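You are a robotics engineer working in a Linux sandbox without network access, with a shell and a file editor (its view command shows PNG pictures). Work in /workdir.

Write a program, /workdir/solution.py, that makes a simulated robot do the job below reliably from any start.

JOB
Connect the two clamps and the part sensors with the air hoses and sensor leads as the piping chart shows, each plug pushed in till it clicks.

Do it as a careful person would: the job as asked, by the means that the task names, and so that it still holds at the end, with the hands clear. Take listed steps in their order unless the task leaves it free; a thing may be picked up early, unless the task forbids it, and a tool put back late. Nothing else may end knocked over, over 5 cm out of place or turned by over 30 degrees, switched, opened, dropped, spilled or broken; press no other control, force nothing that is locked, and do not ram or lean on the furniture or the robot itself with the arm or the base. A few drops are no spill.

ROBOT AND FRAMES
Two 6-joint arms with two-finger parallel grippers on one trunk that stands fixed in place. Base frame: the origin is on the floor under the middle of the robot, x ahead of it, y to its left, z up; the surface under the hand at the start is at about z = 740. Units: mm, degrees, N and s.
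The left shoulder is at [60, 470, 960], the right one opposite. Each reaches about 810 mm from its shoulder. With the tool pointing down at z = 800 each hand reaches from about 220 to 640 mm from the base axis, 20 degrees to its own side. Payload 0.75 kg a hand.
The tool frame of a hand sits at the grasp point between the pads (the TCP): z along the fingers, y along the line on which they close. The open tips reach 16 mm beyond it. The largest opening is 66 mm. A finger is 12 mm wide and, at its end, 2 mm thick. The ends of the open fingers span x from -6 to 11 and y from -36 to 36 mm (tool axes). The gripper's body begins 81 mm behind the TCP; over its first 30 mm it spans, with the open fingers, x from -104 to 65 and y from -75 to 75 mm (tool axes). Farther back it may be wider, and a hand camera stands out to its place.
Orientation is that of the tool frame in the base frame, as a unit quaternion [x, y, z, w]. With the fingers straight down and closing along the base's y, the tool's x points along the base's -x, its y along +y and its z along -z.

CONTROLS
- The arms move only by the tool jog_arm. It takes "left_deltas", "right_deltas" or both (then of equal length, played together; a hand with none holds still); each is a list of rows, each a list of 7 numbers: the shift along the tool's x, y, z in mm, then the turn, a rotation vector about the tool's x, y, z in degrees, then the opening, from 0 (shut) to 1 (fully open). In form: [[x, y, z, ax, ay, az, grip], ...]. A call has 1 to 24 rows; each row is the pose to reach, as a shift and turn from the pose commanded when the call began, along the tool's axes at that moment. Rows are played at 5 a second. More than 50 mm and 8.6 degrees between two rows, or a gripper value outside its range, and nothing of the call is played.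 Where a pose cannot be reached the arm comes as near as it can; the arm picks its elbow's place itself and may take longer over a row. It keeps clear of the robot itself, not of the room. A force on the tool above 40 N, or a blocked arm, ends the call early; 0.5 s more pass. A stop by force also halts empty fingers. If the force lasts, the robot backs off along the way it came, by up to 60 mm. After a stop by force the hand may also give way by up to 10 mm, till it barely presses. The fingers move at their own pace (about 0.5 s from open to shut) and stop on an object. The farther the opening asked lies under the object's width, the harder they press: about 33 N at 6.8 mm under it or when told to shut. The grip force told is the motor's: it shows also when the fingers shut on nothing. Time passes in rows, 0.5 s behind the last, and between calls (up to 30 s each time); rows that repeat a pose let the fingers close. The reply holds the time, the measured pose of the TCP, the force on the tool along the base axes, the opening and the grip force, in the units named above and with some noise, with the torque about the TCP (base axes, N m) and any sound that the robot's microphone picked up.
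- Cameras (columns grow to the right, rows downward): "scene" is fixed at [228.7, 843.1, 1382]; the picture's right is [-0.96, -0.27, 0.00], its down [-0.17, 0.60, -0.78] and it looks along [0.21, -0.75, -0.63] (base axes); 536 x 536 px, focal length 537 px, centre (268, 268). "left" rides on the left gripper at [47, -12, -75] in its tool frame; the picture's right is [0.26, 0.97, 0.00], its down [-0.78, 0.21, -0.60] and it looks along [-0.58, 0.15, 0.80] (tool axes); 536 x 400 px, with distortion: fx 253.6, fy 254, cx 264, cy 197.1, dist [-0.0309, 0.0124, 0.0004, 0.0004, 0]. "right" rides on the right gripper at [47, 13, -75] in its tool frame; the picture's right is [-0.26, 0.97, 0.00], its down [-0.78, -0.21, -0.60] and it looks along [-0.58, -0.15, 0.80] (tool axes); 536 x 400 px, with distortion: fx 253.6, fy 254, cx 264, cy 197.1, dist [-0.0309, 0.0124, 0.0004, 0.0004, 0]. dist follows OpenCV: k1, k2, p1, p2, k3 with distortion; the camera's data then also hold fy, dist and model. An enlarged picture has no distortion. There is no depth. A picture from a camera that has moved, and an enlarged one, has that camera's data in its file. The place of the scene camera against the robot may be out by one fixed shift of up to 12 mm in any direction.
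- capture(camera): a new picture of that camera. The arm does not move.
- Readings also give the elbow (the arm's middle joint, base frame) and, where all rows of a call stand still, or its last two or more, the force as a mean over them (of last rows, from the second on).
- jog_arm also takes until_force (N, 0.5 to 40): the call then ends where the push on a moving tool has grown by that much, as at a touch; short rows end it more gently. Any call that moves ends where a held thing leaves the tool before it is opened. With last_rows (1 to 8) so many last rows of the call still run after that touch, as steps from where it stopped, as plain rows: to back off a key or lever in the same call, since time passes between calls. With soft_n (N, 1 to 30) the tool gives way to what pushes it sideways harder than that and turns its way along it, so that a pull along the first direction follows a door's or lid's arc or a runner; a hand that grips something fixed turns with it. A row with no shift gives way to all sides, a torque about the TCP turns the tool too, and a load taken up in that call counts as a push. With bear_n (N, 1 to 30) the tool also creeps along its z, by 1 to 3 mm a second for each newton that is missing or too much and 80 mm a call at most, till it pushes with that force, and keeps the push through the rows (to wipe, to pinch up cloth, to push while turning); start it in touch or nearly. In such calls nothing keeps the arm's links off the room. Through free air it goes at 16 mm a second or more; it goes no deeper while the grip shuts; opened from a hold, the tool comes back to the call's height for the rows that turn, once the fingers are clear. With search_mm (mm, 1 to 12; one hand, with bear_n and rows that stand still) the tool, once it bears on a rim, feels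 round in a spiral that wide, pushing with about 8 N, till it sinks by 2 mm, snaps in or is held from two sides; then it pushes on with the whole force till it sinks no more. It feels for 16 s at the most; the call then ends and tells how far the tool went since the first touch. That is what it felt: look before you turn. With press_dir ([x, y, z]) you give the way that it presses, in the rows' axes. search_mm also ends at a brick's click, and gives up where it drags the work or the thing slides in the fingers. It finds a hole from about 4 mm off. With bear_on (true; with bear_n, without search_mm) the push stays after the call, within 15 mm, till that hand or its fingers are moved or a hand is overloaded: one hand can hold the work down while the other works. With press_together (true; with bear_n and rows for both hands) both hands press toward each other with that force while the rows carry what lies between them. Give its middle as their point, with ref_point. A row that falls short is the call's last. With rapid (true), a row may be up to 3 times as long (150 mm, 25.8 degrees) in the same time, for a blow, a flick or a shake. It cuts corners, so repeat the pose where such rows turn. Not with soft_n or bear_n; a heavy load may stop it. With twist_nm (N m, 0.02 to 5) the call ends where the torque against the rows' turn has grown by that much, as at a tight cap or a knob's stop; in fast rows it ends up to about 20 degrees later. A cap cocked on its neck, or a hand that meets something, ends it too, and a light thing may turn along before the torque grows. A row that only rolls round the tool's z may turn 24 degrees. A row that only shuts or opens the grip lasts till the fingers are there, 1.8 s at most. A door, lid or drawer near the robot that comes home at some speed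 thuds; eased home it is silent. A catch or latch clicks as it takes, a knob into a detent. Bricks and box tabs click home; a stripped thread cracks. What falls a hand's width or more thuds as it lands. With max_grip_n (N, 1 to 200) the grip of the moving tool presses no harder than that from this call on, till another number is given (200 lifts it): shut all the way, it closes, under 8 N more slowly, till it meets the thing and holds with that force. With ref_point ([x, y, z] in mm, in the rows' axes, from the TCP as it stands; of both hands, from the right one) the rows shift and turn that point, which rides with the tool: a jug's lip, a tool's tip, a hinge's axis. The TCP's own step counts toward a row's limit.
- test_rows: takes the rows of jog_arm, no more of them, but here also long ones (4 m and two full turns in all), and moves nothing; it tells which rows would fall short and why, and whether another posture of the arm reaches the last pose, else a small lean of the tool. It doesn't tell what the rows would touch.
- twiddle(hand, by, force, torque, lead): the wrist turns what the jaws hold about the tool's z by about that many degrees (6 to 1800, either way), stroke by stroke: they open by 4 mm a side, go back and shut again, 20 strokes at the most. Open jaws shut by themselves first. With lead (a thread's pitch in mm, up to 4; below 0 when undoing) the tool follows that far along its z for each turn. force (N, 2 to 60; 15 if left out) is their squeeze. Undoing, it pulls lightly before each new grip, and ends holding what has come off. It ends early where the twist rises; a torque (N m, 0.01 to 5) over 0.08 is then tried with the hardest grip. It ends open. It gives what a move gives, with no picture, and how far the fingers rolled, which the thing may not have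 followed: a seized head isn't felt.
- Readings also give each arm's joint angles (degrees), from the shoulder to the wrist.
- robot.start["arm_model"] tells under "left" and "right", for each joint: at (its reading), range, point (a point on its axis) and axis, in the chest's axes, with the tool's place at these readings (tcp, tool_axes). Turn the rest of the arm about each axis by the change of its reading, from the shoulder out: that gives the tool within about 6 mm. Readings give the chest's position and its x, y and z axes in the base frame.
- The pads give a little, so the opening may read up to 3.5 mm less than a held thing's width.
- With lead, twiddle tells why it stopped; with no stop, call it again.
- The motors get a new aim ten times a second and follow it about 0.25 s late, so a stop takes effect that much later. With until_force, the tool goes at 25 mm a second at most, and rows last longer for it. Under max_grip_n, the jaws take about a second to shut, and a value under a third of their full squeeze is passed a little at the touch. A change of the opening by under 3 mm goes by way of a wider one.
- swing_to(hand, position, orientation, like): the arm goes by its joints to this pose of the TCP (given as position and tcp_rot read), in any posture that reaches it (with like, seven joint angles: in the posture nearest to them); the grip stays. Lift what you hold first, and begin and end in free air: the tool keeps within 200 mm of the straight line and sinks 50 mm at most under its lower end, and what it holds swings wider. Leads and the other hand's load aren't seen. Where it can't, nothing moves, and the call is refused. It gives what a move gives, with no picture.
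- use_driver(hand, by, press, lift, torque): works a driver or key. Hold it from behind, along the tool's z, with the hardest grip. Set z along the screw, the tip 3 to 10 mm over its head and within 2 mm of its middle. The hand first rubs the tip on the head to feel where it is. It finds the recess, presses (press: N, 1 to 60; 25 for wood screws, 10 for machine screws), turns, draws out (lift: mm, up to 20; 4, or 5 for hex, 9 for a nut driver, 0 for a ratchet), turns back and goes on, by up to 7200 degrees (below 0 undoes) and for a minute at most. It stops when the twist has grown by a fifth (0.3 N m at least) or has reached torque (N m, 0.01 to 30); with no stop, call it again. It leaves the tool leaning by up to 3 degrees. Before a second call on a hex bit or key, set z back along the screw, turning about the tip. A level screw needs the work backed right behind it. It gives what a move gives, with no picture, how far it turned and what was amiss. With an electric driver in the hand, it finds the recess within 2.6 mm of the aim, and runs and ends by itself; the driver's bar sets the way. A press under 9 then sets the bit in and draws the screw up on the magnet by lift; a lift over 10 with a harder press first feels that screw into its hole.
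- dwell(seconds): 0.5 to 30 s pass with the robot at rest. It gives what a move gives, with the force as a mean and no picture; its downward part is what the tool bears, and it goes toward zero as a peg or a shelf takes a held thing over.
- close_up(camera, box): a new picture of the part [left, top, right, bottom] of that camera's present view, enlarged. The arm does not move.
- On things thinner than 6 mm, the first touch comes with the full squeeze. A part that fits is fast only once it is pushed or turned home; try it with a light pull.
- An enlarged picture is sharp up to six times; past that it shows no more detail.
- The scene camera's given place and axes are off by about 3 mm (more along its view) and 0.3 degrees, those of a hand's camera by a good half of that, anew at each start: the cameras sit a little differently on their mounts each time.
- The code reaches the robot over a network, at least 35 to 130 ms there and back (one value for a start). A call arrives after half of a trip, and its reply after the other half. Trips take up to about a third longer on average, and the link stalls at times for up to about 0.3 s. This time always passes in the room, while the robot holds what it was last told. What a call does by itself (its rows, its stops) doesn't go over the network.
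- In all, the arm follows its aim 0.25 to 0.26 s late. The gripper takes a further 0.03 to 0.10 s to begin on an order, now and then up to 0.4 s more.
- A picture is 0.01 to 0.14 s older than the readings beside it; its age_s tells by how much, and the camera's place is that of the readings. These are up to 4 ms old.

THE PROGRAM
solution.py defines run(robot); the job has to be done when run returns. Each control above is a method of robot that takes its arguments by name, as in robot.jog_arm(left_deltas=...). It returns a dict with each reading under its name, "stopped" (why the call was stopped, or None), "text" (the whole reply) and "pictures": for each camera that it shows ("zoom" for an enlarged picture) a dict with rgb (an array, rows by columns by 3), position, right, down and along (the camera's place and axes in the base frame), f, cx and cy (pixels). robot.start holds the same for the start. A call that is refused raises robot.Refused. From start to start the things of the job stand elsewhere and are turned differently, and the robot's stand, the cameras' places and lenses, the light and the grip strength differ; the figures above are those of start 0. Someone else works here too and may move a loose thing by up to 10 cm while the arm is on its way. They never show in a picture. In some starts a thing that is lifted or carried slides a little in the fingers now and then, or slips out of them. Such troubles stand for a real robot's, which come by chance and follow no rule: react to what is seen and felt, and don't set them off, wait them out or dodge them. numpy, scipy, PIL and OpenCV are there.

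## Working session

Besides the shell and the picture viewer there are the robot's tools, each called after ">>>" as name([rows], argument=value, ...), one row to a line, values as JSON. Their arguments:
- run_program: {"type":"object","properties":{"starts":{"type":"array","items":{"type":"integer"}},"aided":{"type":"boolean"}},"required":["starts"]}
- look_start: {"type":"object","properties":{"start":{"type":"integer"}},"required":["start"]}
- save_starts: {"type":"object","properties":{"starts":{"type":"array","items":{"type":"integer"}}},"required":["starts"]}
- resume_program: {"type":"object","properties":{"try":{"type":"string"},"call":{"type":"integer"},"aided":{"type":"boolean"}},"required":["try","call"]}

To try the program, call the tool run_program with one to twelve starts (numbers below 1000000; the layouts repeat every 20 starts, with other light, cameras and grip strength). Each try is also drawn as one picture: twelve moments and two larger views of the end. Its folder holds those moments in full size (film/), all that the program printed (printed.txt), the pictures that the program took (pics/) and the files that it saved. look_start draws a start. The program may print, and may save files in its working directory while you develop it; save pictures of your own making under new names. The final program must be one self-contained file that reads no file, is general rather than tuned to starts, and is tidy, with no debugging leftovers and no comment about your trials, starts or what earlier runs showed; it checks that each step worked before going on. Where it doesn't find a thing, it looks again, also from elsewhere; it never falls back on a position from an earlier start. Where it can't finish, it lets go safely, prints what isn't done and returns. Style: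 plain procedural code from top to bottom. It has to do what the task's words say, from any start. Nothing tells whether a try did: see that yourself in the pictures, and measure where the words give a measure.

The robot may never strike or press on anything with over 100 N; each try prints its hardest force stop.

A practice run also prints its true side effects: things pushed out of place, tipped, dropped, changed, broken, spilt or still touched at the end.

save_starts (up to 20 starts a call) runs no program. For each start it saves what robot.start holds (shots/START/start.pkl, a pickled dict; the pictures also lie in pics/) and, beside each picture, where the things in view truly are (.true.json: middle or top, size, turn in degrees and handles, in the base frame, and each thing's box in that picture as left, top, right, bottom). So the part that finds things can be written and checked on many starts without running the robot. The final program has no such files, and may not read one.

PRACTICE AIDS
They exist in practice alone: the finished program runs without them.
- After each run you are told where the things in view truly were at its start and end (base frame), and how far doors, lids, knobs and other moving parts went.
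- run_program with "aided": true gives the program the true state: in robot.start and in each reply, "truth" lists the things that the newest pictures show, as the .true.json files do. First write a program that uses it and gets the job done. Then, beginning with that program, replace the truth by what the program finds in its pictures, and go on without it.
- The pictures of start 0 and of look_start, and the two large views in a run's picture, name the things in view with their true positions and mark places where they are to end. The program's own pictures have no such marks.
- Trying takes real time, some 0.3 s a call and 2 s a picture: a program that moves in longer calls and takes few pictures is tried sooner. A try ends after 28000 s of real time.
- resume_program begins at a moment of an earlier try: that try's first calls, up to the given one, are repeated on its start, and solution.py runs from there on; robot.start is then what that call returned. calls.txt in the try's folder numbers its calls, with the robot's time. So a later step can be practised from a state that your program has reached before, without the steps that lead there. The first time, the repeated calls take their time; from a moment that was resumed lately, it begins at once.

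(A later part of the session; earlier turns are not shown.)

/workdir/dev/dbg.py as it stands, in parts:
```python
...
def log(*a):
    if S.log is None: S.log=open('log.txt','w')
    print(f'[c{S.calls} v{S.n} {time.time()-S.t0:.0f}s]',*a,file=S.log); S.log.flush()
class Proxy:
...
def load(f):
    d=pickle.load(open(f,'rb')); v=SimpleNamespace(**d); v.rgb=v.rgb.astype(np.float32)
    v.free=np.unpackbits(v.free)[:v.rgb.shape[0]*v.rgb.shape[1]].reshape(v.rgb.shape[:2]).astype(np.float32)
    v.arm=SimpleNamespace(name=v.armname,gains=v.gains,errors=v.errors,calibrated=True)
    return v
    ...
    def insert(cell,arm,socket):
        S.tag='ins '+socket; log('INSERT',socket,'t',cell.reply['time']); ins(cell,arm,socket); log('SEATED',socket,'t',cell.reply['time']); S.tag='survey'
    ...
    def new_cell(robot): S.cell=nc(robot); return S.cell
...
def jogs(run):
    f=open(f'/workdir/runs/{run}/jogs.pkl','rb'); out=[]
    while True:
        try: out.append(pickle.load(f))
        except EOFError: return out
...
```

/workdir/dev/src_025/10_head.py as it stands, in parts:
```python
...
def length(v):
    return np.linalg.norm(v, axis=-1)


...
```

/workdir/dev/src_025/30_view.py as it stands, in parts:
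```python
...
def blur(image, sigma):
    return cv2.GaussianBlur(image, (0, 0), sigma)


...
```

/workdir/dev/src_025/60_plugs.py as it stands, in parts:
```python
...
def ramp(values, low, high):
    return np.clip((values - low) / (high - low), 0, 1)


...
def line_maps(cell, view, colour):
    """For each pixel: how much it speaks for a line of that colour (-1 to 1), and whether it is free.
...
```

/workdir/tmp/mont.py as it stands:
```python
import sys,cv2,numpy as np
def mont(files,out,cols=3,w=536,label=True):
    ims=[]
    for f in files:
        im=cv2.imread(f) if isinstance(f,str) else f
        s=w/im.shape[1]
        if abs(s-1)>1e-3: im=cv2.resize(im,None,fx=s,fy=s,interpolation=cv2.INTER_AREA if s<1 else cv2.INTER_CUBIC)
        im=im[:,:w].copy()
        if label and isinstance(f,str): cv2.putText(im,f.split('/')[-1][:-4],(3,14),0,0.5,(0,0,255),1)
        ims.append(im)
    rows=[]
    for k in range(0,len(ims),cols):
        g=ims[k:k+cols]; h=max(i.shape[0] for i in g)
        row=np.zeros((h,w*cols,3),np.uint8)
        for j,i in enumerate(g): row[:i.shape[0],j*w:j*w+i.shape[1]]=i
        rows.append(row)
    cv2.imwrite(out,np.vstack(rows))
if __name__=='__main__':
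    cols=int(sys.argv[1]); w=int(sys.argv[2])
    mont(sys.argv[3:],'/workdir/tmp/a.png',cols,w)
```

```bash
cd /workdir; cat dev/src/90_run.py; cat dev/dbg.py; cat tmp/ed.py
```

```text
# ---------------------------------------------------------------- the job

def lying_points(cell, side, front, back, near, far):
    """Places where lines may lie, between two depths and two distances from the plate's middle towards that side."""
    points = np.mgrid[front:back + 1:30, near:far + 1:30, 8:9].reshape(3, -1).T * [1, SIDES[side], 1]
    points = apply(cell.plate, points + 45 * Z * (points[:, :1] > -70))
    return points[points[:, 0] > 215], Y


def arch_points(cell, socket, heading, spread):
    """Where and how a line that has one end in the socket may arch and come down, so many degrees about a heading."""
    course = np.array([(0, 95), (50, 150), (110, 145), (170, 100), (200, 40), (225, 20), (250, 12), (290, 8)])
    slopes = np.radians([90, 20, -20, -45, -45, -40, -25, 0])[:, None, None]
    spokes = turn((heading + np.radians(np.linspace(-spread, spread, spread // 6 + 1)))[:, None] * Z) @ X
    points = socket_point(cell, socket) + course[:, None, :1] * spokes + (course[:, None, 1:] - SOCKET_TOP) * Z
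    return points[points[..., 0] > 200], (np.cos(slopes) * spokes + np.sin(slopes) * Z)[points[..., 0] > 200]


def points_round(point, axis):
    return point + np.mgrid[-30:31:30, -30:31:30, :1].reshape(3, -1).T, axis


def drawback(plug, failed):
    """Grows where a plug shows badly, and where taking one has failed before."""
    return 5 * max(0.0, 0.7 - plug.score) + 3 * sum(length(plug.point - point) < 30 for point in failed)


def outline(plug):
    """Points along a line in the table's plane, from the tip of this plug to the tip of the other."""
    reaches = np.arange(-45, 0, 9)[:, None]
    parts = [plug.course[0] - reaches * plug.axis, plug.course]
    if plug.mate:
        parts.append(plug.course[-1] - reaches * plug.mate.axis)
    return np.vstack(parts)[:, :2]


def crowding(plug, plugs):
    """How near the other loose lines come to this plug, and to its line."""
    others = [outline(other) for other in plugs if other is not plug and other is not plug.mate]
    gaps = cdist(outline(plug), np.vstack(others + [np.zeros(2)])).min(1)
    return gaps[1:6].min(), gaps.min()


def on_plate(cell, plug):
    x, y, _ = apply(inverse(cell.plate), plug.course).T
    return ((x > -72) & (x < 110) & (np.abs(y) < 345)).sum() > 2


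def free_lane(cell, plug, plugs):
    """Where the far end should lie if the line is laid down in front of the plate, away from the others."""
    side = np.sign(apply(inverse(cell.plate), plug.course[15])[1])
    others = np.vstack([outline(other) for other in plugs if not on_plate(cell, other)] + [np.zeros(2)])
    x, y, _ = apply(inverse(cell.plate), np.c_[others, np.zeros(len(others))]).T
    lane = LANES[np.abs(LANES[:, None] - x[np.abs(y - 230 * side) < 200]).min(1, initial=60).argmax()]
    return apply(cell.plate, np.array([lane, 230 * side - np.copysign(180, plug.axis @ cell.plate[:3, 1]), 9]))


def far_end(cell, plug, socket, trailed):
    """About how the other plug of a loose line will lie once this one is in the socket. It is pushed and dragged."""
    goal, point = socket_point(cell, socket), plug.course[-1] + BOOT_END * unit(plug.course[-1] - plug.course[-4])
    for hand in np.linspace(plug.point, goal - 75 * cell.plate[:3, 0], 15):
        way = (point - hand) * [1, 1, 0]
        point = hand + unit(way) * np.clip(length(way), 220, 370)
    way = (point - goal) * [1, 1, 0]
    if trailed:
        way = cell.plate[:3, :3] @ (-190, np.copysign(195, -plug.axis @ cell.plate[:3, 1]), 0)
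    point = goal + unit(way) * np.clip(length(way), 200, 278) + (9 - SOCKET_TOP) * Z
    return new_plug(plug.colour, point, unit(unit(way) - 0.3 * Z), 1.0)


def new_offer(cost, plug, grip, socket, spot=None, rest=None):
    """A step: take the plug; trail its line to the spot, if any; then put it in the socket, if any, or lay it down."""
    return SimpleNamespace(cost=cost, plug=plug, grip=grip, socket=socket, spot=spot, rest=rest)


def line_offers(cell, views, line, failed):
    """Ways to begin a loose line, or first to clear one off the plate.

    Best is a line on this side whose plug lies free, and whose other plug will come to lie clear and in reach.
    """
    side, colour, device, block = line
    plugs = [plug for own in STEM for plug in find_lines(cell, views, own, 0.3)
             if not plug.socket and (not plug.mate.socket if plug.mate else plug.score > 0.4 and plug.worth > 7)]
    offers = []
    for plug in plugs:
        plug_gap, line_gap = crowding(plug, plugs)
        base = drawback(plug, failed) + np.interp(plug_gap, (6, 13, 24), (6, 2, 0)) + 0.5 * (plug.mate is None)
        if not plug.mate and plug.worth < 11 and half_plugged(cell, plug.colour):
            continue
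        if on_plate(cell, plug) and plug.sure:
            grip = plan_grip(cell, plug, None)
            offers.append(new_offer(base + grip.cost - 7, plug, grip, None, free_lane(cell, plug, plugs)))
        elif plug.colour == colour:
            base += 15 * (apply(inverse(cell.plate), plug.course[15])[1] * SIDES[side] < 0)
            for extra, socket, other in ((0, device, block), (1, block, device)):
                for trailed in (True,) if line_gap < 13 or on_plate(cell, plug) else (False, True):
                    rest = far_end(cell, plug, socket, trailed)
                    cost = base + extra + 1.5 * trailed + np.interp(rest.axis[1] * SIDES[side], (-0.6, -0.3, 0.3, 0.55), (2.5, 5, 3, 0))
                    cost += np.interp(free_space(cell, rest.point + 15 * Z), (0, 25, 60), (5, 2.5, 0))
                    if cost + 1 < min([offer.cost for offer in offers], default=np.inf):
                        grip = plan_grip(cell, plug, socket)
                        cost += grip.cost + min(plan_grip(cell, rest, other).cost - 2, 12)
                        offers.append(new_offer(cost, plug, grip, socket, rest.point if trailed else None, rest.point))
    return offers


def seek_line(cell, line, failed):
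    """Looks at one region after another till it sees for sure a good way to begin a line."""
    views = []
    for *bounds, count, bearable in ((-380, -80, -30, 510, 3, 9), (-380, -80, -30, 510, 1, 12), (-110, 100, -90, 420, 2, 16),
                                     (-380, -80, -510, 0, 3, 16), (-110, 100, -420, 0, 2, TOO_COSTLY)):
        region = lying_points(cell, line[0], *bounds)
        for looked_closer in (False, True):
            survey(cell, views, 1 if looked_closer else count, *region)
            best = min(line_offers(cell, views, line, failed), key=lambda offer: offer.cost, default=None)
            if best is None or best.cost > bearable:
                break
            if best.plug.sure or looked_closer:
                return best
            region = points_round(best.plug.point, best.plug.axis)
    raise NotFound("no loose line for it shows within reach")


def seek_end(cell, line):
    """Follows a line that has one plug in to its other plug, and gives the way to finish it."""
    socket, begun = sorted(line[2:], key=lambda name: name in cell.seated)
    way = cell.rests[begun] - socket_point(cell, begun)
    views, region = [], None
    for count, spread in ((2, 18), (1, 0), (1, 0), (2, 54), (1, 0), (1, 0), (2, 180), (1, 0)):
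        survey(cell, views, count, *(arch_points(cell, begun, np.arctan2(way[1], way[0]), spread) if spread else region))
        end, = [end for end in find_lines(cell, views, line[1], 0.25) if end.socket == begun]
        plug, axis = end.mate, unit(end.course[-1] - end.course[-4])
        if plug and not plug.socket and plug.sure and plug.score + end.worth / 60 > 0.62:
            grip = plan_grip(cell, plug, socket)
            if grip.cost > TOO_COSTLY:
                raise NotFound(f"the free end of the line at {begun} is out of reach")
            return new_offer(0, plug, grip, socket, rest=socket_point(cell, begun))
        points, _ = points_round(np.maximum(end.course[-1] + 20 * axis, (200, -900, TABLE + 10)), axis)
        region = np.vstack([points, end.course[15::3]]), axis
    raise NotFound(f"the free end of the line at {begun} does not show")


def recover(cell):
    """Lays down whatever the working hand holds and gets it clear."""
    for step in (put_back, let_go):
        try:
            if cell.last.held is not None or cell.last.tool[2, 3] < 900:
                step(cell, cell.last)
        except Trouble as trouble:
            print(trouble)


def advance(cell, line, failed):
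    """Does the next step for a line of the chart."""
    offer = seek_end(cell, line) if set(line[2:]) & set(cell.seated) else seek_line(cell, line, failed)
    failed.append(offer.plug.point)
    arm = take(cell, offer.plug, offer.grip, offer.socket)
    if offer.spot is not None:
        pull_free(cell, arm, offer.spot)
    if offer.socket:
        cell.rests[offer.socket] = offer.rest
        carry(cell, arm, offer.socket)
        insert(cell, arm, offer.socket)
    else:
        put_back(cell, arm)
    let_go(cell, arm)


def shows_empty(cell, views, name):
    """Whether the socket's dark hole shows in some view, and a plug in none."""
    point, ring = socket_point(cell, name), turn(np.arange(12)[:, None] * np.pi / 6 * Z) @ X
    hole = plug = False
    for view in views:
        spots = project(view, point + np.array([2 * ring, 7.5 * ring]))
        inner, outer = sample(view.rgb.max(2), spots)
        likeness, shown = plug_likeness(view, SOCKET_COLOUR[name], point + GRIP_BACK * Z, -Z)
        hole |= sample(view.free, spots).min() > 0.9 and inner.mean() < 0.55 * np.sort(outer)[2]
        plug |= shown > 0.25 and likeness > 0.12
    return hole and not plug


def check_sockets(cell):
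    """Looks over the plate and strikes off any socket that has lost its plug."""
    views, cell.sounds = [], ""
    survey(cell, views, 4, np.array([socket_point(cell, name) for name in SOCKETS]), Z)
    cell.seated = [name for name in cell.seated if not shows_empty(cell, views, name)]


def connect(cell, line):
    """Plugs both ends of one line of the chart in, trying several times."""
    failed, searches = [], 0
    for _ in range(8):
        try:
            if "pop" in cell.sounds:
                check_sockets(cell)
            if searches == 2 or set(line[2:]) <= set(cell.seated):
                return
            advance(cell, line, failed)
        except Trouble as trouble:
            print(f"{line[2]} to {line[3]}: {trouble}")
            searches += isinstance(trouble, NotFound)
            recover(cell)


def new_cell(robot):
    start = robot.start
    cell = SimpleNamespace(robot=robot, arms={name: new_arm(start, name) for name in SIDES}, seated=[], last=None,
                           sightings={name: [] for name in SIDES}, place=np.array([540, 0, TABLE, 0.0]), rests={},
                           sounds="", random=np.random.default_rng(0))
    cell.plate = plate_pose(cell.place)
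    take_reply(cell, start)
    for name, arm in cell.arms.items():
        picture = start["pictures"][name]
        axes = Rotation.from_matrix(np.array([picture["right"], picture["down"], picture["along"]]).T).as_matrix()
        arm.mount = inverse(forward(arm, arm.q)) @ pose(axes, picture["position"])
        arm.focal, arm.centre = picture["f"], np.array([picture["cx"], picture["cy"]])
    return cell


def run(robot):
    cell = new_cell(robot)
    try:
        for arm in cell.arms.values():
            learn_arm(cell, arm)
        for _ in range(3):
            for line in CHART:
                connect(cell, line)
            check_sockets(cell)
            if len(cell.seated) == len(SOCKETS):
                break
        for arm in cell.arms.values():
            park(cell, arm)
    except Trouble as trouble:
        print(trouble)
    missing = [name for name in SOCKETS if name not in cell.seated]
    print("Not plugged in: " + ", ".join(missing) if missing else "All eight lines are connected.")
"""dev helpers: logging wrappers"""
import sys,os,pickle,time,threading,copy
import numpy as np
import main as M
from main import *
np.set_printoptions(suppress=True,precision=1,linewidth=200)
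def watchdog(sec):
    def f():
        print('WATCHDOG'); sys.stdout.flush(); os._exit(3)
    t=threading.Timer(sec,f); t.daemon=True; t.start()
S=SimpleNamespace(film=False,n=0,calls=0,truth=None,log=None,tag='',t0=time.time())
def log(*a):
    if S.log is None: S.log=open('log.txt','w')
    print(f'[c{S.calls} v{S.n} {time.time()-S.t0:.0f}s]',*a,file=S.log); S.log.flush()
class Proxy:
    def __init__(s,robot): s._r=robot; s.start=robot.start; s.Refused=robot.Refused
    def __getattr__(s,name):
        f=getattr(s._r,name)
        def g(**kw):
            S.calls+=1; r=f(**kw)
            if r.get('truth'): S.truth=r['truth']['things'] if isinstance(r['truth'],dict) else r['truth']
            if r.get('stopped') or r.get('heard'): log('  reply',name,r.get('stopped'),'| heard',r.get('heard'),[v for k,v in r.items() if 'went since' in k])
            return r
        return g
def strip(view):
    d={k:v for k,v in vars(view).items() if k in('q','mount','focal','centre','bend','pose','rims','name','truth','tag','tool','plate','seated','plug')}
    d['rgb']=view.rgb.astype(np.uint8); d['armname']=view.arm.name; d['gains']=view.arm.gains; d['errors']=view.arm.errors.copy()
    d['free']=np.packbits(view.free>0.5)
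    return d
def save(view): pickle.dump(strip(view),open(f'v{view.name:03d}.pkl','wb'))
def load(f):
    d=pickle.load(open(f,'rb')); v=SimpleNamespace(**d); v.rgb=v.rgb.astype(np.float32)
    v.free=np.unpackbits(v.free)[:v.rgb.shape[0]*v.rgb.shape[1]].reshape(v.rgb.shape[:2]).astype(np.float32)
    v.arm=SimpleNamespace(name=v.armname,gains=v.gains,errors=v.errors,calibrated=True)
    return v
def hook():
    tv,sp,dr=M.take_view,M.sight_plate,M.drive
    def take_view(cell,arm,box=None):
        S.truth=None; v=tv(cell,arm,box); S.n+=1; v.name=S.n; v.truth=S.truth; v.tag=S.tag; v.tool=arm.tool.copy(); v.plate=cell.plate.copy(); v.seated=list(cell.seated); save(v); return v
    def sight_plate(cell,view):
        old=view.pose.copy(); t=time.process_time(); ok=sp(cell,view); d=twist(inverse(old)@view.pose); view.plate=cell.plate.copy()
        log('  sight',view.arm.name,'rims',view.rims,ok,'moved',np.degrees(d[:3]).round(2).tolist(),d[3:].round(1).tolist(),f'{time.process_time()-t:.1f}s'); save(view); return ok
    def drive(cell,arm,postures,pace=40.0,free=True):
        a=arm.tool[:3,3].copy(); dr(cell,arm,postures,pace,free); g=forward(arm,postures[-1])
        log('  drive',arm.name,g[:3,3].round().tolist(),'len',round(length(g[:3,3]-a)),'err',(arm.tool[:3,3]-g[:3,3]).round(1).tolist(),'dq',np.degrees(arm.true_q-postures[-1]).round(2).tolist(),'q',np.degrees(arm.true_q).round().tolist(),'F',cell.reply[arm.name+'_wrist_force'])
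    jg,ic,sh,ss,be=M.command,M.inch,M.see_held,M.see_socket,M.bear; S.jogs=open('jogs.pkl','wb')
    def command(cell,arm,order,control,**o):
        try: jg(cell,arm,order,control,**o)
        finally:
            r=cell.reply; pickle.dump((S.calls,arm.name,arm.q,arm.order,r[arm.name+'_wrist_force'],r[arm.name+'_moment'],r['time'],S.tag,(arm.bias,arm.play)),S.jogs); S.jogs.flush()
            if 'like' in o: log('  swing',arm.name,np.degrees(order).round().tolist(),'dq',np.degrees(arm.q-order).round(1).tolist())
    def tipinfo(cell,arm): return ('tip',(tip_of(arm)-arm.held.mouth).round(1).tolist(),'tilt',np.degrees((arm.tool@arm.held.frame)[:2,2]).round(1).tolist(),'F',cell.reply[arm.name+'_wrist_force'])
    def inch(cell,arm,h): ic(cell,arm,h); log('   inch',h,*tipinfo(cell,arm))
    def bear(cell,arm,d,f,s): be(cell,arm,d,f,s); log('   bear',round(d,1),f.round(1).tolist(),*tipinfo(cell,arm))
    M.bear=bear
    def see_held(view,held):
        ok=sh(view,held); a=held.frame[:3,2]; log('  held',round(held.share,2),apply(held.frame,STEM[held.colour]*Z),np.degrees([np.arctan2(a[0],a[2]),a[1]]),'w',view.arm.width); return ok
    def see_socket(cell,view,name,guess,span,held):
        m=ss(cell,view,name,guess,span,held); log('  socket',round(view.share,2),None if m is None else (m-socket_point(cell,name),'TIP',tip_of(view.arm)-m))
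        if m is not None: S.mouth=m
        return m
    S.mouth=np.zeros(3)
    M.take_view,M.sight_plate,M.drive,M.command,M.inch,M.see_held,M.see_socket=take_view,sight_plate,drive,command,inch,see_held,see_socket
def hook2():
    """logs for the whole pipeline"""
    fl,pg,tk,ca,ins,lg,rec,sp,rb,pr=M.find_lines,M.plan_grip,M.take,M.carry,M.insert,M.let_go,M.recover,M.see_plug,M.room_beside,None
    def loc(cell,p): return apply(inverse(cell.plate),p).round().astype(int).tolist()
    def find_lines(cell,views,colour,least):
        t=time.process_time(); ends=fl(cell,views,colour,least); ix=lambda e:[id(x) for x in ends].index(id(e))
        log('LINES',colour,[v.name for v in views],f'{time.process_time()-t:.1f}s')
        for k,p in enumerate(ends): log('    ',k,p.socket or '',round(p.score,2),'S' if p.sure else '-',loc(cell,p.point),p.axis.round(2).tolist(),'w',round(p.worth,1),*(('to',loc(cell,p.course[-1])) if p.mate is None else ('mate',ix(p.mate))))
        return ends
    lo,pf=M.line_offers,M.pull_free
    def line_offers(cell,*a):
        o=lo(cell,*a)
        for x in o: log('   offer',round(x.cost,1),x.plug.colour,loc(cell,x.plug.point),x.socket,round(x.grip.cost,1),None if x.spot is None else loc(cell,x.spot))
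        return o
    def pull_free(cell,arm,spot):
        log('PULL',loc(cell,spot)); dr=M.drive; c=apply(cell.plate,np.array([-150,0.6*loc(cell,spot)[1],150]))
        def drive(cell,arm,ps,pace):
            if S.film:
                for k,p in enumerate(ps): dr(cell,arm,[p],pace); scene(cell,f'pull{k}',c,800)
            else: dr(cell,arm,ps,pace); scene(cell,'pull',c,800)
        M.drive=drive
        try: pf(cell,arm,spot)
        finally: M.drive=dr
    M.line_offers,M.pull_free=line_offers,pull_free
    def take(cell,plug,grip,socket):
        log('TAKE',socket,loc(cell,plug.point),plug.axis.round(2).tolist(),'cost',round(grip.cost,1),grip.arm.name,grip.lean,grip.side.round(2).tolist(),'t',cell.reply['time']); S.tag=f'take {socket}'; dump_state(cell); scene(cell,'take',apply(cell.plate,np.array([-80,0.6*loc(cell,plug.point)[1],50])),700)
        arm=tk(cell,plug,grip,socket); pickle.dump(arm.held,open(f'held{S.calls:04d}.pkl','wb')); return arm
    def see_plug(view,plug):
        t=time.process_time(); f=sp(view,plug); view.plug=(plug.colour,plug.point,plug.axis); save(view)
        log('  near',None if f is None else (f[:3,3]-plug.point,round(np.degrees(np.arccos(min(1,f[:3,2]@plug.axis))))),f'{time.process_time()-t:.1f}s'); return f
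    def room_beside(*a): r=rb(*a); log('  room',r); return r
    def insert(cell,arm,socket):
        S.tag='ins '+socket; log('INSERT',socket,'t',cell.reply['time']); ins(cell,arm,socket); log('SEATED',socket,'t',cell.reply['time']); S.tag='survey'
    def recover(cell):
        log('TROUBLE',repr(sys.exc_info()[1])); scene(cell,'trouble',cell.last.tool[:3,3]*[1,1,0]+[0,0,800],600); S.tag='recover'; rec(cell); S.tag='survey'
    M.find_lines,M.take,M.see_plug,M.room_beside,M.insert,M.recover=find_lines,take,see_plug,room_beside,insert,recover
    se=M.shows_empty
    def shows_empty(cell,views,name):
        r=se(cell,views,name); log('CHECK',name,r,[np.round(plug_likeness(v,SOCKET_COLOUR[name],socket_point(cell,name)+GRIP_BACK*Z,-Z),2).tolist() for v in views]); return r
    M.shows_empty=shows_empty
    nc=M.new_cell
    def new_cell(robot): S.cell=nc(robot); return S.cell
    M.new_cell=new_cell
def full(robot,limit):
    watchdog(limit); hook(); hook2(); M.run(Proxy(robot)); cell=S.cell; import resource; log('END t',cell.reply['time'],'rss',resource.getrusage(0).ru_maxrss//1024,'cpu',round(time.process_time()))
    scene(cell,'end',apply(cell.plate,np.array([0,0,100])),700)
def truth_lines(t):
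    """[(colour,[plug,plug])], plug: point (shoulder), axis"""
    out=[]; t=t or []
    for k,x in enumerate(t):
        if 'corners' in x and 'plug' not in x['name'] and x['name'].split()[0] in STEM:
            c=x['name'].split()[0]; ps=[]
            for y in t[k+1:k+3]:
                if 'plug' not in y['name']: break
                ce=np.array(y['centre'],float); co=np.array(x['corners'],float); half=y['size'][2]/2
                d=length(co-ce); e=co[np.abs(d-(half-2)).argmin()]; a=unit(ce-e)
                if np.abs(d-(half-2)).min()>5: continue
                ct=np.cos(np.radians(y['tilt'])); 
                if abs(ct)<0.9: a=np.r_[unit(a[:2])*np.sqrt(1-ct*ct),-ct]
                ps.append(SimpleNamespace(colour=c,axis=a,point=ce+a*(half-STEM[c]),centre=ce,tilt=y['tilt']))
            out.append((c,ps))
    return out
def scene(cell,name,around=None,size=None):
    p0=cell.robot.start['pictures']['scene']
    if around is None: r=cell.robot.capture(camera='scene'); p=r['pictures']['scene']
    else:
        d=np.array(around)-p0['position']; z=d@p0['along']; u=p0['cx']+p0['f']*(d@p0['right'])/z; v=p0['cy']+p0['f']*(d@p0['down'])/z; h=min(267,p0['f']*size/2/z)
        u=np.clip(u,h,536-h); v=np.clip(v,h,536-h)
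        r=cell.robot.close_up(camera='scene',box=[float(u-h),float(v-h),float(u+h),float(v+h)]); p=r['pictures']['zoom']
    cv2.imwrite(f's{S.calls:04d}_{name}.png',p['rgb'][:,:,::-1])
def dump_state(cell):
    pickle.dump((cell.sightings,cell.place,{n:(a.errors,a.gains) for n,a in cell.arms.items()},cell.seated,cell.rests),open(f'state{S.calls:04d}.pkl','wb'))
def load_state(cell,f):
    cell.sightings,cell.place,d,cell.seated,cell.rests=pickle.load(open(f,'rb')); cell.plate=plate_pose(cell.place)
    for n,a in cell.arms.items(): a.errors,a.gains=d[n]; a.calibrated=True
    take_reply(cell,cell.reply)
def jogs(run):
    f=open(f'/workdir/runs/{run}/jogs.pkl','rb'); out=[]
    while True:
        try: out.append(pickle.load(f))
        except EOFError: return out
def resume(robot,run,call):
    import glob
    st=pickle.load(open(f'/workdir/shots/{int(run.split("start")[1])%20}/start.pkl','rb')); now=robot.start
    P=Proxy(robot); P.start=st; cell=M.new_cell(P); cell.reply={**st,**now}
    last=lambda pat:[f for f in sorted(glob.glob(f'/workdir/runs/{run}/{pat}*.pkl')) if int(f[-8:-4])<=call][-1]
    load_state(cell,last('state'))
    for c,name,q,aq,F,Mo,t,tag,lags in jogs(run):
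        if c<=call: a=cell.arms[name]; a.order=aq; a.bias,a.play=lags; arm=a
    for a in cell.arms.values(): a.opening=0.0 if a.width<20 else FULL_OPENING
    try: held=pickle.load(open(last('held'),'rb'))
    except IndexError: held=None
    return cell,arm,held
def sub(f,a,b,n=1):
    s=open(f).read(); assert s.count(a)>=1,(f,a); open(f,'w').write(s.replace(a,b) if n==0 else s.replace(a,b,n))
def between(f,a,b,new):
    s=open(f).read(); i=s.index(a); j=s.index(b,i) if b else len(s); open(f,'w').write(s[:i]+new+s[j:])
HD,A,V,PL,T,SH,P,H,R=['/workdir/dev/src/'+n+'.py' for n in('10_head','20_arm','30_view','40_plate','50_travel','55_shapes','60_plugs','70_handle','90_run')]
D='/workdir/dev/dbg.py'
```

```bash
cd /workdir; grep -n -B12 -A4 "reply.*force" runs/025_start32/log.txt | cut -c1-260 | head -60; echo ======; grep -n -B12 -A4 "reply.*force" runs/025_start38/log.txt | cut -c1-260 | head -60
```

```text
459-[c336 v82 868s]      0  0.84 S [-284, 19, 10] [0.06, 0.99, 0.09] w 28.1 mate 1
460-[c336 v82 868s]      1  0.76 - [-281, -353, 10] [0.05, -1.0, 0.01] w 28.1 mate 0
461-[c336 v82 868s]      2  0.68 - [-209, 40, 6] [0.02, -1.0, -0.07] w 1.6 to [-216, 378, 19]
462-[c336 v82 868s]    offer 5.6 blue [-237, -475, 8] right SHUT 1.9 None
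463-[c336 v82 868s]    offer 5.4 blue [-237, -475, 8] right SHUT 1.9 [-230, 38, 9]
464-[c336 v82 868s]    offer 1.7 blue [-252, -104, 9] right SHUT 1.9 None
465-[c336 v82 868s] TAKE right SHUT [-252, -104, 9] [-0.02, 1.0, 0.0] cost 1.9 right 56.0 [0.0, -0.0, 1.0] t 585.5
466-[c339 v82 879s]   drive right [305.0, -203.0, 791.0] len 265 err [0.0, 0.1, -0.1] dq [-0.04, 0.06, -0.06, -0.08, 0.12, 0.15] q [32.0, 19.0, 134.0, 76.0, 30.0, 52.0] F [-1.3, -2.0, 2.4]
467-[c340 v83 880s]   near (array([-1.3, -0.9, -0.1]), 1) 0.2s
468-[c340 v83 880s]   room 23.0
469-[c341 v83 882s]   drive right [304.0, -189.0, 769.0] len 26 err [-2.1, -0.8, -1.2] dq [0.14, 0.02, 0.48, 1.05, -0.21, -1.11] q [35.0, 24.0, 132.0, 83.0, 28.0, 46.0] F [-3.0, -2.5, 2.2]
470-[c342 v83 883s]   drive right [304.0, -179.0, 754.0] len 18 err [0.2, -2.2, 2.1] dq [-0.39, -0.47, 0.15, -1.4, 0.24, 0.75] q [36.0, 27.0, 130.0, 85.0, 28.0, 44.0] F [-5.0, -9.4, 10.5]
471:[c343 v83 884s]   reply jog_arm stopped in row 1 (right hand): the force on the tool passed its limit at 40 N (the readings are from after the stop); the commanded pose is now the measured one | heard None []
472-[c343 v83 884s] TROUBLE Trouble('the right arm was stopped: stopped in row 1 (right hand): the force on the tool passed its limit at 40 N (the readings are from after the stop); the commanded pose is now the measured one')
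473-[c345 v83 886s]   swing right [35.0, 27.0, 129.0, 84.0, 28.0, 42.0] dq [0.2, 0.8, 0.4, -0.1, -0.1, -0.2]
474-[c347 v83 888s]   drive right [305.0, -204.0, 794.0] len 45 err [3.0, -0.6, 1.7] dq [-0.41, -0.09, -0.48, -1.14, 0.37, 0.77] q [31.0, 19.0, 133.0, 71.0, 31.0, 55.0] F [3.7, 3.3, -4.4]
475-[c348 v83 890s]   drive right [364.0, -264.0, 1000.0] len 220 err [-0.1, -0.5, -2.7] dq [-0.04, 0.15, 0.35, 0.06, -0.34, -0.21] q [15.0, -5.0, 116.0, 41.0, 64.0, 88.0] F [-5.1, -0.6, -1.3]
======
604-[c455 v106 1137s] LINES black [104, 105, 106] 1.6s
605-[c455 v106 1137s]      0  0.88 S [-160, -466, 12] [-0.07, -1.0, 0.04] w 27.1 mate 1
606-[c455 v106 1137s]      1  0.55 S [-97, -104, 12] [0.28, 0.95, 0.16] w 27.1 mate 0
607-[c455 v106 1137s]    offer 19.7 black [-160, -466, 12] right OPEN 1.7 None
608-[c455 v106 1137s]    offer 5.6 black [-160, -466, 12] right OPEN 1.7 [-230, -15, 9]
609-[c455 v106 1137s]    offer 2.8 black [-97, -104, 12] right OPEN 2.2 None
610-[c455 v106 1137s] TAKE right OPEN [-97, -104, 12] [0.28, 0.95, 0.16] cost 2.2 right 56.0 [-0.15, -0.13, 0.98] t 764.6
611-[c458 v106 1148s]   drive right [445.0, -207.0, 786.0] len 221 err [0.6, -0.3, -0.3] dq [0.0, 0.05, -0.07, 0.02, -0.18, -0.0] q [22.0, 31.0, 119.0, 97.0, 29.0, 39.0] F [-3.9, -2.0, 3.2]
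612-[c459 v107 1149s]   near (array([ 3.5,  1.2, -3.1]), 9) 0.2s
613-[c459 v107 1149s]   room 23.0
614-[c460 v107 1151s]   drive right [456.0, -185.0, 769.0] len 29 err [-0.2, -0.2, -0.8] dq [0.04, 0.08, 0.03, 0.11, -0.15, 0.05] q [28.0, 34.0, 111.0, 73.0, 20.0, 68.0] F [-4.7, -3.3, 1.8]
615-[c461 v107 1152s]   drive right [460.0, -176.0, 755.0] len 17 err [0.5, -2.2, 3.9] dq [-0.37, -0.66, 0.45, 0.22, 0.28, -0.52] q [28.0, 36.0, 109.0, 75.0, 20.0, 65.0] F [-9.8, -10.1, 14.2]
616:[c462 v107 1153s]   reply jog_arm stopped in row 1 (right hand): the force on the tool passed its limit at 40 N (the readings are from after the stop); the commanded pose is now the measured one | heard None []
617-[c462 v107 1153s] TROUBLE Trouble('the right arm was stopped: stopped in row 1 (right hand): the force on the tool passed its limit at 40 N (the readings are from after the stop); the commanded pose is now the measured one')
618-[c464 v107 1155s]   swing right [27.0, 35.0, 108.0, 78.0, 20.0, 68.0] dq [-0.2, 1.1, 0.3, 0.4, -0.4, -0.1]
619-[c466 v107 1157s]   drive right [450.0, -198.0, 796.0] len 45 err [-1.4, -0.0, 0.5] dq [-0.07, -0.15, 0.25, 0.52, 0.32, -0.58] q [26.0, 28.0, 114.0, 70.0, 22.0, 69.0] F [3.7, 2.6, -4.2]
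620-[c467 v107 1159s]   drive right [365.0, -273.0, 1000.0] len 233 err [-0.1, -0.2, 0.9] dq [0.03, -0.26, 0.11, -0.06, -0.18, 0.13] q [14.0, -5.0, 116.0, 41.0, 65.0, 87.0] F [6.1, 2.2, 0.5]
```

```bash
cd /workdir; cat tmp/land.py; cat tmp/t8.py; cat tmp/lg.sh; cat tmp/v.py
```

```text
import sys,re,glob
for f in sorted(glob.glob(f'/workdir/runs/{sys.argv[1]}_start*/log.txt')):
    seated=[];out=[];pull=''
    pairs={'left PART':'B','right PART':'C','left ARM':'A','right ARM':'D','left SHUT':'1','right SHUT':'3','left OPEN':'2','right OPEN':'4'}; pairs.update({v:k for k,v in pairs.items()})
    v0=0
    for l in open(f):
        v=int(l.split()[1][1:]) if l.startswith('[c') else 0
        m=re.search(r'TAKE (.*?) (\[.*?\]) (\[.*?\]) cost ([\d.]+) (\w)',l)
        if m:
            second=pairs.get(m[1]) in seated
            out.append(('\n  ' if not second else ' => ')+f"{m[1]} {m[2].replace(' ','')} {m[3].replace(' ','') if second else ''} c{m[4]}{m[5]} n{v-v0}")
        if 'PULL' in l: out.append(' PULL'+l.split('PULL')[1].strip().replace(' ',''))
        if 'TROUBLE' in l: out.append(' !!'); v0=v
        m=re.search(r'SEATED (.*) t',l)
        if m: seated.append(m[1]); v0=v
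    print(f.split('/')[-2],''.join(out))
import sys,glob; sys.path.insert(0,'/workdir/dev'); sys.path.insert(0,'/workdir/tmp')
from dbg import *
from mont import mont
def mkcell(views,r):
    v=views[-1]; P=v.plate; st=pickle.load(open(f'/workdir/shots/{int(r.split("start")[1])%20}/start.pkl','rb'))
    cell=new_cell(SimpleNamespace(start=st)); cell.plate=P; cell.place=np.r_[P[:3,3],np.arctan2(P[1,0],P[0,0])]; cell.seated=list(getattr(v,'seated',[])); return cell
ims=[]
loc=lambda p:None if p is None else apply(inverse(cell.plate),p).round().astype(int).tolist()
for a in sys.argv[2:]:
    r,ns,*cs=a.split(':'); views=[load(f'runs/{r}/v{int(n):03d}.pkl') for n in ns.split(',')]; cell=mkcell(views,r)
    out=[v.rgb[:,:,::-1].astype(np.uint8).copy() for v in views]
    print(a,[getattr(v,'rims',0) for v in views],cell.seated[-2:])
    found=[]; fl=M.find_lines
    def fl2(*a): e=fl(*a); found.append(e); return e
    M.find_lines=fl2
    for c in cs or ['yellow']:
        if c.isdigit():
            t=time.time()
            for x in sorted(line_offers(cell,views,CHART[int(c)],[]),key=lambda o:o.cost)[:3]: print('   offer',round(x.cost,1),x.plug.colour,loc(x.plug.point),x.socket,round(x.grip.cost,1),loc(x.spot),loc(x.rest),f'{time.time()-t:.1f}s')
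        else: fl2(cell,views,c,0.25)
    M.find_lines=fl
    for ends in found:
        ix=lambda e:[id(x) for x in ends].index(id(e))
        if not cs or not cs[0].isdigit() or os.environ.get('V'):
          for k,p in enumerate(ends): print('   ',k,p.colour[:3],p.socket or '',round(p.score,2),'S' if p.sure else '-',loc(p.point),p.axis.round(2).tolist(),'w',round(p.worth,1),*(('to',loc(p.course[-1])) if p.mate is None else ('mate',ix(p.mate))))
        for v,im in zip(views,out):
            for k,p in enumerate(ends):
                cv2.polylines(im,[project(v,p.course).round().astype(np.int32)],False,(0,0,255) if p.mate else (255,0,255),1)
                s=project(v,np.array([p.point+10*p.axis,p.point-28*p.axis])).round().astype(int).tolist()
                cv2.line(im,s[0],s[1],(0,255,0),1); cv2.putText(im,f'{k}',(s[0][0]+6,s[0][1]),0,0.5,(0,0,255),1)
    for v,im in zip(views,out): cv2.putText(im,f'{r[-2:]} {v.name} {v.armname[0]}',(3,14),0,0.5,(0,0,255),1)
    ims+=out
mont(ims,'tmp/a.png',int(sys.argv[1]),480)
#!/bin/bash
# lg.sh run from to [pattern]
awk -v a=$2 -v b=$3 '{c=substr($1,3)+0; if(c>=a&&c<=b) print}' /workdir/runs/$1/log.txt | grep -vE "${4:-drive|sight|swing}" | sed -E 's/^\[c([0-9]+) v([0-9]+) [0-9]+s\]/\1 v\2/; s/np.float64//g; s/array//g' | cut -c1-${5:-170}
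import sys,pickle,cv2,glob
sys.path.insert(0,'/workdir/tmp')
from mont import mont
cols=int(sys.argv[1]); w=int(sys.argv[2]); ims=[]
for a in sys.argv[3:]:
    if ':' in a: run,a=a.split(':')
    for n in a.split(','):
        if n.startswith('s'):
            f=glob.glob(f'/workdir/runs/{run}/s{int(n[1:]):04d}*.png')[0]; im=cv2.imread(f); t=f.split('/')[-1][:-4]
        else:
            p=pickle.load(open(f'/workdir/runs/{run}/v{int(n):03d}.pkl','rb')); im=p['rgb'][:,:,::-1].copy(); t=f"{n} {p['armname'][0]} {p['tag']}"
        cv2.putText(im,f"{run[-2:]} {t}",(3,14),0,0.5,(0,0,255),1); ims.append(im)
mont(ims,'/workdir/tmp/a.png',cols,w)
```

```bash
cd /workdir; cat > tmp/takes.py <<'E'
import sys,re,glob,pickle,numpy as np
sys.path.insert(0,'/workdir/dev')
from dbg import *
rows=[]
for f in sorted(sum([glob.glob(f'/workdir/runs/{r}_start*/log.txt') for r in sys.argv[1:]],[])):
    run=f.split('/')[-2]; J={j[0]:j for j in jogs(run)}
    L=open(f).read().split('\n')
    for i,l in enumerate(L):
        if '  room' in l:
            d=[x for x in L[i+1:i+6] if ' drive ' in x][:2]
            if len(d)<2: continue
            g=lambda x,k:np.array(eval(re.search(k+r' (\[.*?\])',x)[1]))
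            c=int(d[1].split()[0][2:]); 
            if c+1 not in J: continue
            z=g(d[1],'(?:left|right)')[2]
            rows.append((run,c,z,g(d[0],'err')[2],g(d[1],'err')[2],g(d[0],'F')[2],g(d[1],'F')[2],J[c+1][4][2],length(np.array(J[c+1][4]))))
rows.sort(key=lambda r:-r[-1])
for r in rows[:30]: print(r[0],r[1],*[f'{x:.1f}' for x in r[2:]])
a=np.array([r[2:] for r in rows]); print(len(a)); print(np.percentile(a,[5,25,50,75,95],axis=0).round(1))
E
timeout 100 python3 tmp/takes.py 024 025
```

```text
024_start3 439 755.0 -0.8 5.4 4.0 28.5 15.0 19.3
024_start14 337 756.0 1.0 2.2 3.2 14.6 13.9 16.0
025_start32 358 754.0 0.8 3.4 3.3 20.3 12.3 16.0
025_start29 503 756.0 -2.9 5.6 3.4 7.7 12.3 15.4
025_start39 360 756.0 -0.6 3.4 3.2 22.3 12.0 14.6
025_start32 223 754.0 -0.4 4.4 3.2 14.2 10.8 14.1
024_start3 638 776.0 5.9 2.5 1.7 2.5 2.9 14.0
024_start0 408 757.0 -0.3 3.5 1.8 15.8 12.6 13.5
025_start32 505 754.0 -2.9 5.8 2.6 21.3 10.3 13.5
025_start26 262 769.0 -0.5 4.4 1.8 15.9 12.9 13.4
025_start30 222 758.0 -0.9 2.5 3.2 10.8 8.9 12.7
024_start14 123 768.0 0.2 4.8 1.4 14.4 12.6 12.7
024_start17 345 756.0 0.4 8.1 1.7 15.5 12.5 12.6
024_start17 468 755.0 -1.6 3.9 2.7 20.3 10.3 12.3
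025_start36 480 755.0 -1.2 2.4 2.5 12.4 10.4 12.0
025_start36 350 756.0 -2.0 2.1 2.2 13.4 8.3 12.0
025_start26 345 757.0 -0.9 3.5 2.8 19.0 9.8 11.8
024_start0 76 766.0 1.2 0.6 1.5 3.3 1.5 11.8
024_start2 116 770.0 1.1 0.4 1.4 2.3 2.0 11.6
024_start0 323 755.0 0.5 2.8 2.8 16.8 10.6 11.3
024_start14 463 756.0 -1.0 0.9 3.3 6.4 6.8 11.3
025_start39 297 758.0 -0.2 4.5 2.5 17.3 11.0 11.2
024_start14 398 756.0 -1.0 0.6 2.1 12.9 7.5 11.0
025_start21 349 755.0 -1.3 0.7 2.9 10.0 8.5 10.8
025_start39 235 756.0 -0.5 3.7 3.5 22.1 9.1 10.7
025_start30 340 758.0 -0.9 2.1 2.8 16.4 7.3 10.6
025_start26 65 759.0 -0.8 2.0 2.1 6.2 4.6 10.5
024_start2 146 756.0 -0.7 0.6 2.6 4.7 4.2 10.4
024_start0 365 776.0 1.6 -0.9 -3.1 1.4 3.4 10.2
025_start32 102 755.0 0.1 2.0 2.1 8.6 5.6 10.2
299
[[755.   -1.9  -1.2  -3.    1.7   1.4   2.5]
 [756.   -0.8  -0.4   1.7   2.4   2.3   3.9]
 [760.   -0.2   0.4   2.2   3.1   3.4   5.8]
 [772.    0.3   1.6   2.7   6.8   5.3   8. ]
 [778.    1.6   4.3   3.5  15.    9.9  12. ]]
```

```bash
cd /workdir; tmp/lg.sh 025_start29 95 135 | head -70; python3 tmp/v.py 2 536 025_start29:32,33,34,35
```

```text
98 v29   held 0.8 [25.2  0.5 25.7] [56.6 -0.2] w 16.5
101 v29 INSERT right PART t 184.8
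102 v30   held 0.84 [25.2  0.4 26.1] [57.2  0.2] w 16.5
102 v30   socket 0.43 (([-0.5, -1.3,  0.3]), 'TIP', ([ 0.2,  2.4, 13.9]))
104 v30    inch 5 tip [0.3, -0.6, 4.7] tilt [-0.1, -0.5] F [-1.3, -1.0, 2.0]
105 v31   held 0.83 [25.6  0.5 26.3] [57.2  0.2] w 16.5
105 v31   socket 0.53 (([-0.7, -1.1,  0.1]), 'TIP', ([ 0.6, -0.6,  4.5]))
106 v31    inch 3 tip [1.4, -0.3, 3.9] tilt [0.3, 0.0] F [1.3, 0.6, 2.3]
107 v31    inch 2 tip [0.4, -0.1, 2.0] tilt [0.3, 0.4] F [0.5, 2.0, 1.1]
108 v31    bear 5 [-0.0, 0.0, -1.5] tip [-0.2, -0.1, -2.6] tilt [0.3, 0.0] F [-6.3, -3.4, 5.9]
109 v31    bear 9.0 [0.1, 0.1, -4.0] tip [0.5, -0.0, -5.9] tilt [0.5, -0.2] F [-8.6, -3.2, 10.5]
110 v31   reply jog_arm None | heard snap []
110 v31    bear 9.0 [-0.3, 0.1, -10.0] tip [0.4, -0.2, -10.2] tilt [0.1, -0.1] F [-0.6, -0.3, 9.0]
111 v31 SEATED right PART t 194.0
119 v33 LINES yellow [32, 33] 1.8s
119 v33      0  0.67 S [-130, -373, 11] [-0.71, -0.58, -0.41] w 9.5 to [-136, -289, 161]
119 v33      1  0.6 S [-69, -448, 12] [0.13, -0.99, 0.04] w 13.4 to [-141, -201, 112]
119 v33      2  0.27 - [-6, -84, 111] [-0.22, -0.56, -0.8] w 6.2 to [102, 160, 0]
119 v33      3 right PART 1.0 - [40, -162, 52] [-0.0, -0.0, -1.0] w 7.6 to [-55, -326, 62]
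121 v34 LINES yellow [32, 33, 34] 2.8s
121 v34      0  0.67 S [-130, -373, 11] [-0.71, -0.58, -0.41] w 8.5 to [-130, -55, 0]
121 v34      1  0.52 S [-65, -449, 10] [0.19, -0.98, 0.05] w 12.7 to [-116, -108, 27]
121 v34      2 right PART 1.0 - [40, -162, 52] [-0.0, -0.0, -1.0] w 3.2 to [-27, -299, 3]
123 v35 LINES yellow [32, 33, 34, 35] 6.0s
123 v35      0  0.68 S [-130, -374, 10] [-0.72, -0.59, -0.37] w 7.8 to [-122, -64, 0]
123 v35      1  0.62 S [-123, -71, 9] [-0.14, 0.99, -0.01] w 23.0 mate 2
123 v35      2  0.52 S [-65, -449, 10] [0.2, -0.98, 0.02] w 23.0 mate 1
123 v35      3  0.4 - [-165, 24, 11] [-0.27, -0.56, -0.78] w 4.2 to [-172, 340, 23]
123 v35      4 right PART 1.0 - [40, -162, 52] [-0.0, -0.0, -1.0] w 3.7 to [-105, -354, 20]
127 v37 LINES yellow [32, 33, 34, 35, 36, 37] 10.9s
127 v37      0  0.66 S [-130, -373, 11] [-0.74, -0.57, -0.36] w 7.3 to [-125, -55, 0]
127 v37      1  0.58 S [-165, 22, 7] [0.08, -1.0, 0.0] w 5.9 to [-182, 356, 15]
127 v37      2  0.51 S [-68, -450, 8] [0.11, -0.99, 0.06] w 21.4 mate 3
127 v37      3  0.47 S [-124, -70, 9] [-0.11, 0.99, 0.07] w 21.4 mate 2
127 v37      4  0.28 S [-73, -352, 8] [0.91, 0.07, -0.4] w 2.3 to [44, -168, 116]
127 v37      5  0.25 S [42, 18, 41] [-0.13, -0.81, -0.57] w 3.1 to [64, 326, 3]
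127 v37      6 right PART 1.0 - [40, -162, 52] [-0.0, -0.0, -1.0] w 4.6 to [-107, -354, 23]
129 v38 LINES yellow [32, 33, 34, 35, 36, 37, 38] 12.9s
129 v38      0  0.63 S [-130, -372, 11] [-0.74, -0.56, -0.38] w 7.7 to [-122, -63, 0]
129 v38      1  0.58 S [-165, 22, 7] [0.08, -1.0, 0.0] w 6.0 to [-181, 362, 9]
129 v38      2  0.51 S [-68, -450, 8] [0.12, -0.99, 0.05] w 21.1 mate 3
129 v38      3  0.47 S [-124, -70, 9] [-0.11, 0.99, 0.08] w 21.1 mate 2
129 v38      4 right PART 1.0 - [40, -162, 52] [-0.0, -0.0, -1.0] w 4.1 to [-106, -353, 25]
131 v39 LINES yellow [32, 33, 34, 35, 36, 37, 38, 39] 15.3s
131 v39      0  0.61 S [-130, -372, 11] [-0.73, -0.56, -0.38] w 7.2 to [-124, -63, 0]
131 v39      1  0.58 S [-165, 22, 7] [0.08, -1.0, 0.0] w 5.9 to [-178, 361, 15]
131 v39      2  0.51 S [-68, -450, 8] [0.11, -0.99, 0.06] w 20.9 mate 3
131 v39      3  0.47 S [-124, -70, 9] [-0.11, 0.99, 0.08] w 20.9 mate 2
131 v39      4  0.25 S [41, 18, 40] [-0.12, -0.8, -0.58] w 3.5 to [66, 332, 3]
131 v39      5 right PART 1.0 - [40, -162, 52] [-0.0, -0.0, -1.0] w 3.2 to [-105, -352, 21]
```

View /workdir/tmp/a.png

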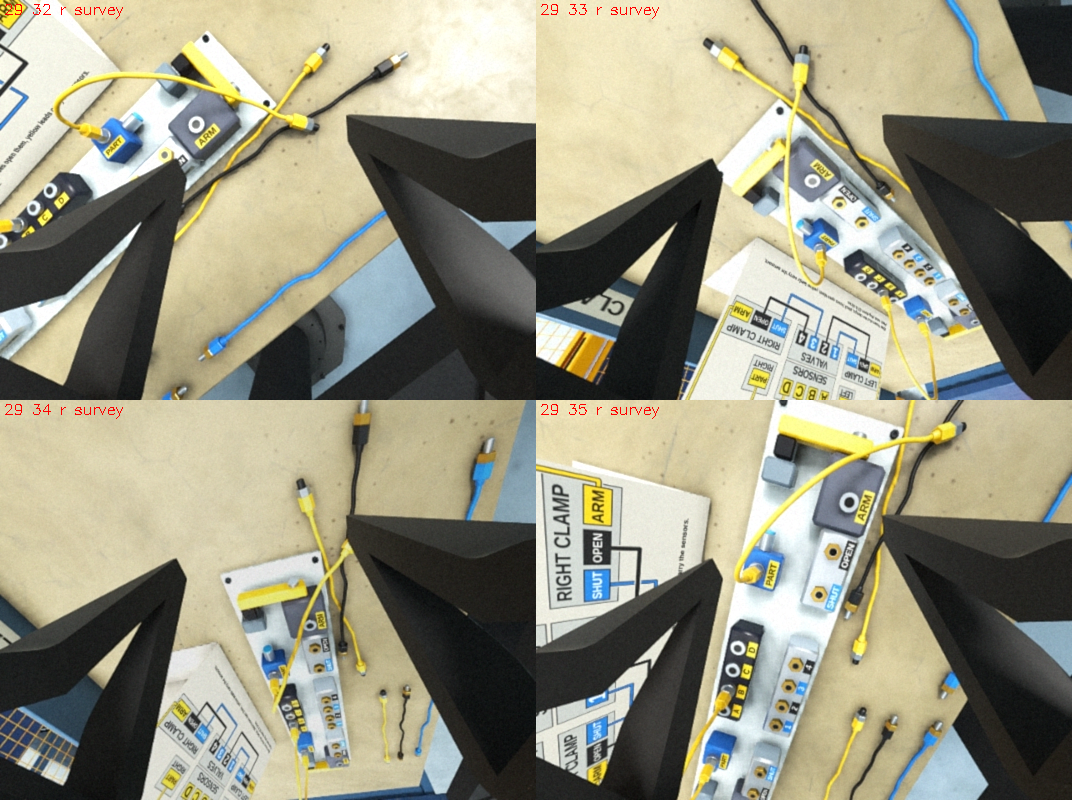

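```bash
cd /workdir; cat > tmp/t9.py <<'E'
import sys,glob; sys.path.insert(0,'/workdir/dev'); sys.path.insert(0,'/workdir/tmp')
from dbg import *
from mont import mont
def mkcell(views,r):
    v=views[-1]; P=v.plate; st=pickle.load(open(f'/workdir/shots/{int(r.split("start")[1])%20}/start.pkl','rb'))
    cell=new_cell(SimpleNamespace(start=st)); cell.plate=P; cell.place=np.r_[P[:3,3],np.arctan2(P[1,0],P[0,0])]; cell.seated=list(getattr(v,'seated',[])); return cell
ims=[]
for a in sys.argv[2:]:
    r,ns,c=a.split(':'); views=[load(f'runs/{r}/v{int(n):03d}.pkl') for n in ns.split(',')]; cell=mkcell(views,r)
    for v in views:
        print(v.arm.gains.round(2).tolist())
        red,_,blue=cv2.split(blur(v.rgb*v.arm.gains.astype(np.float32),0.6)); cool=(blue-red)/(blue+red+20)
        ims.append(v.rgb[:,:,::-1].astype(np.uint8).copy())
        ims.append(cv2.applyColorMap((255*ramp(-cool,0,0.6)).astype(np.uint8),cv2.COLORMAP_TURBO))
        m=line_maps(cell,v,c)[...,0]; ims.append(cv2.cvtColor((127*(m+1)).clip(0,255).astype(np.uint8),cv2.COLOR_GRAY2BGR))
mont(ims,'tmp/a.png',3,int(sys.argv[1]))
E
timeout 100 python3 tmp/t9.py 536 025_start29:32,33,35:yellow
```

```text
[1.0, 1.0, 1.02]
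[1.0, 1.0, 1.02]
[1.0, 1.0, 1.02]
```

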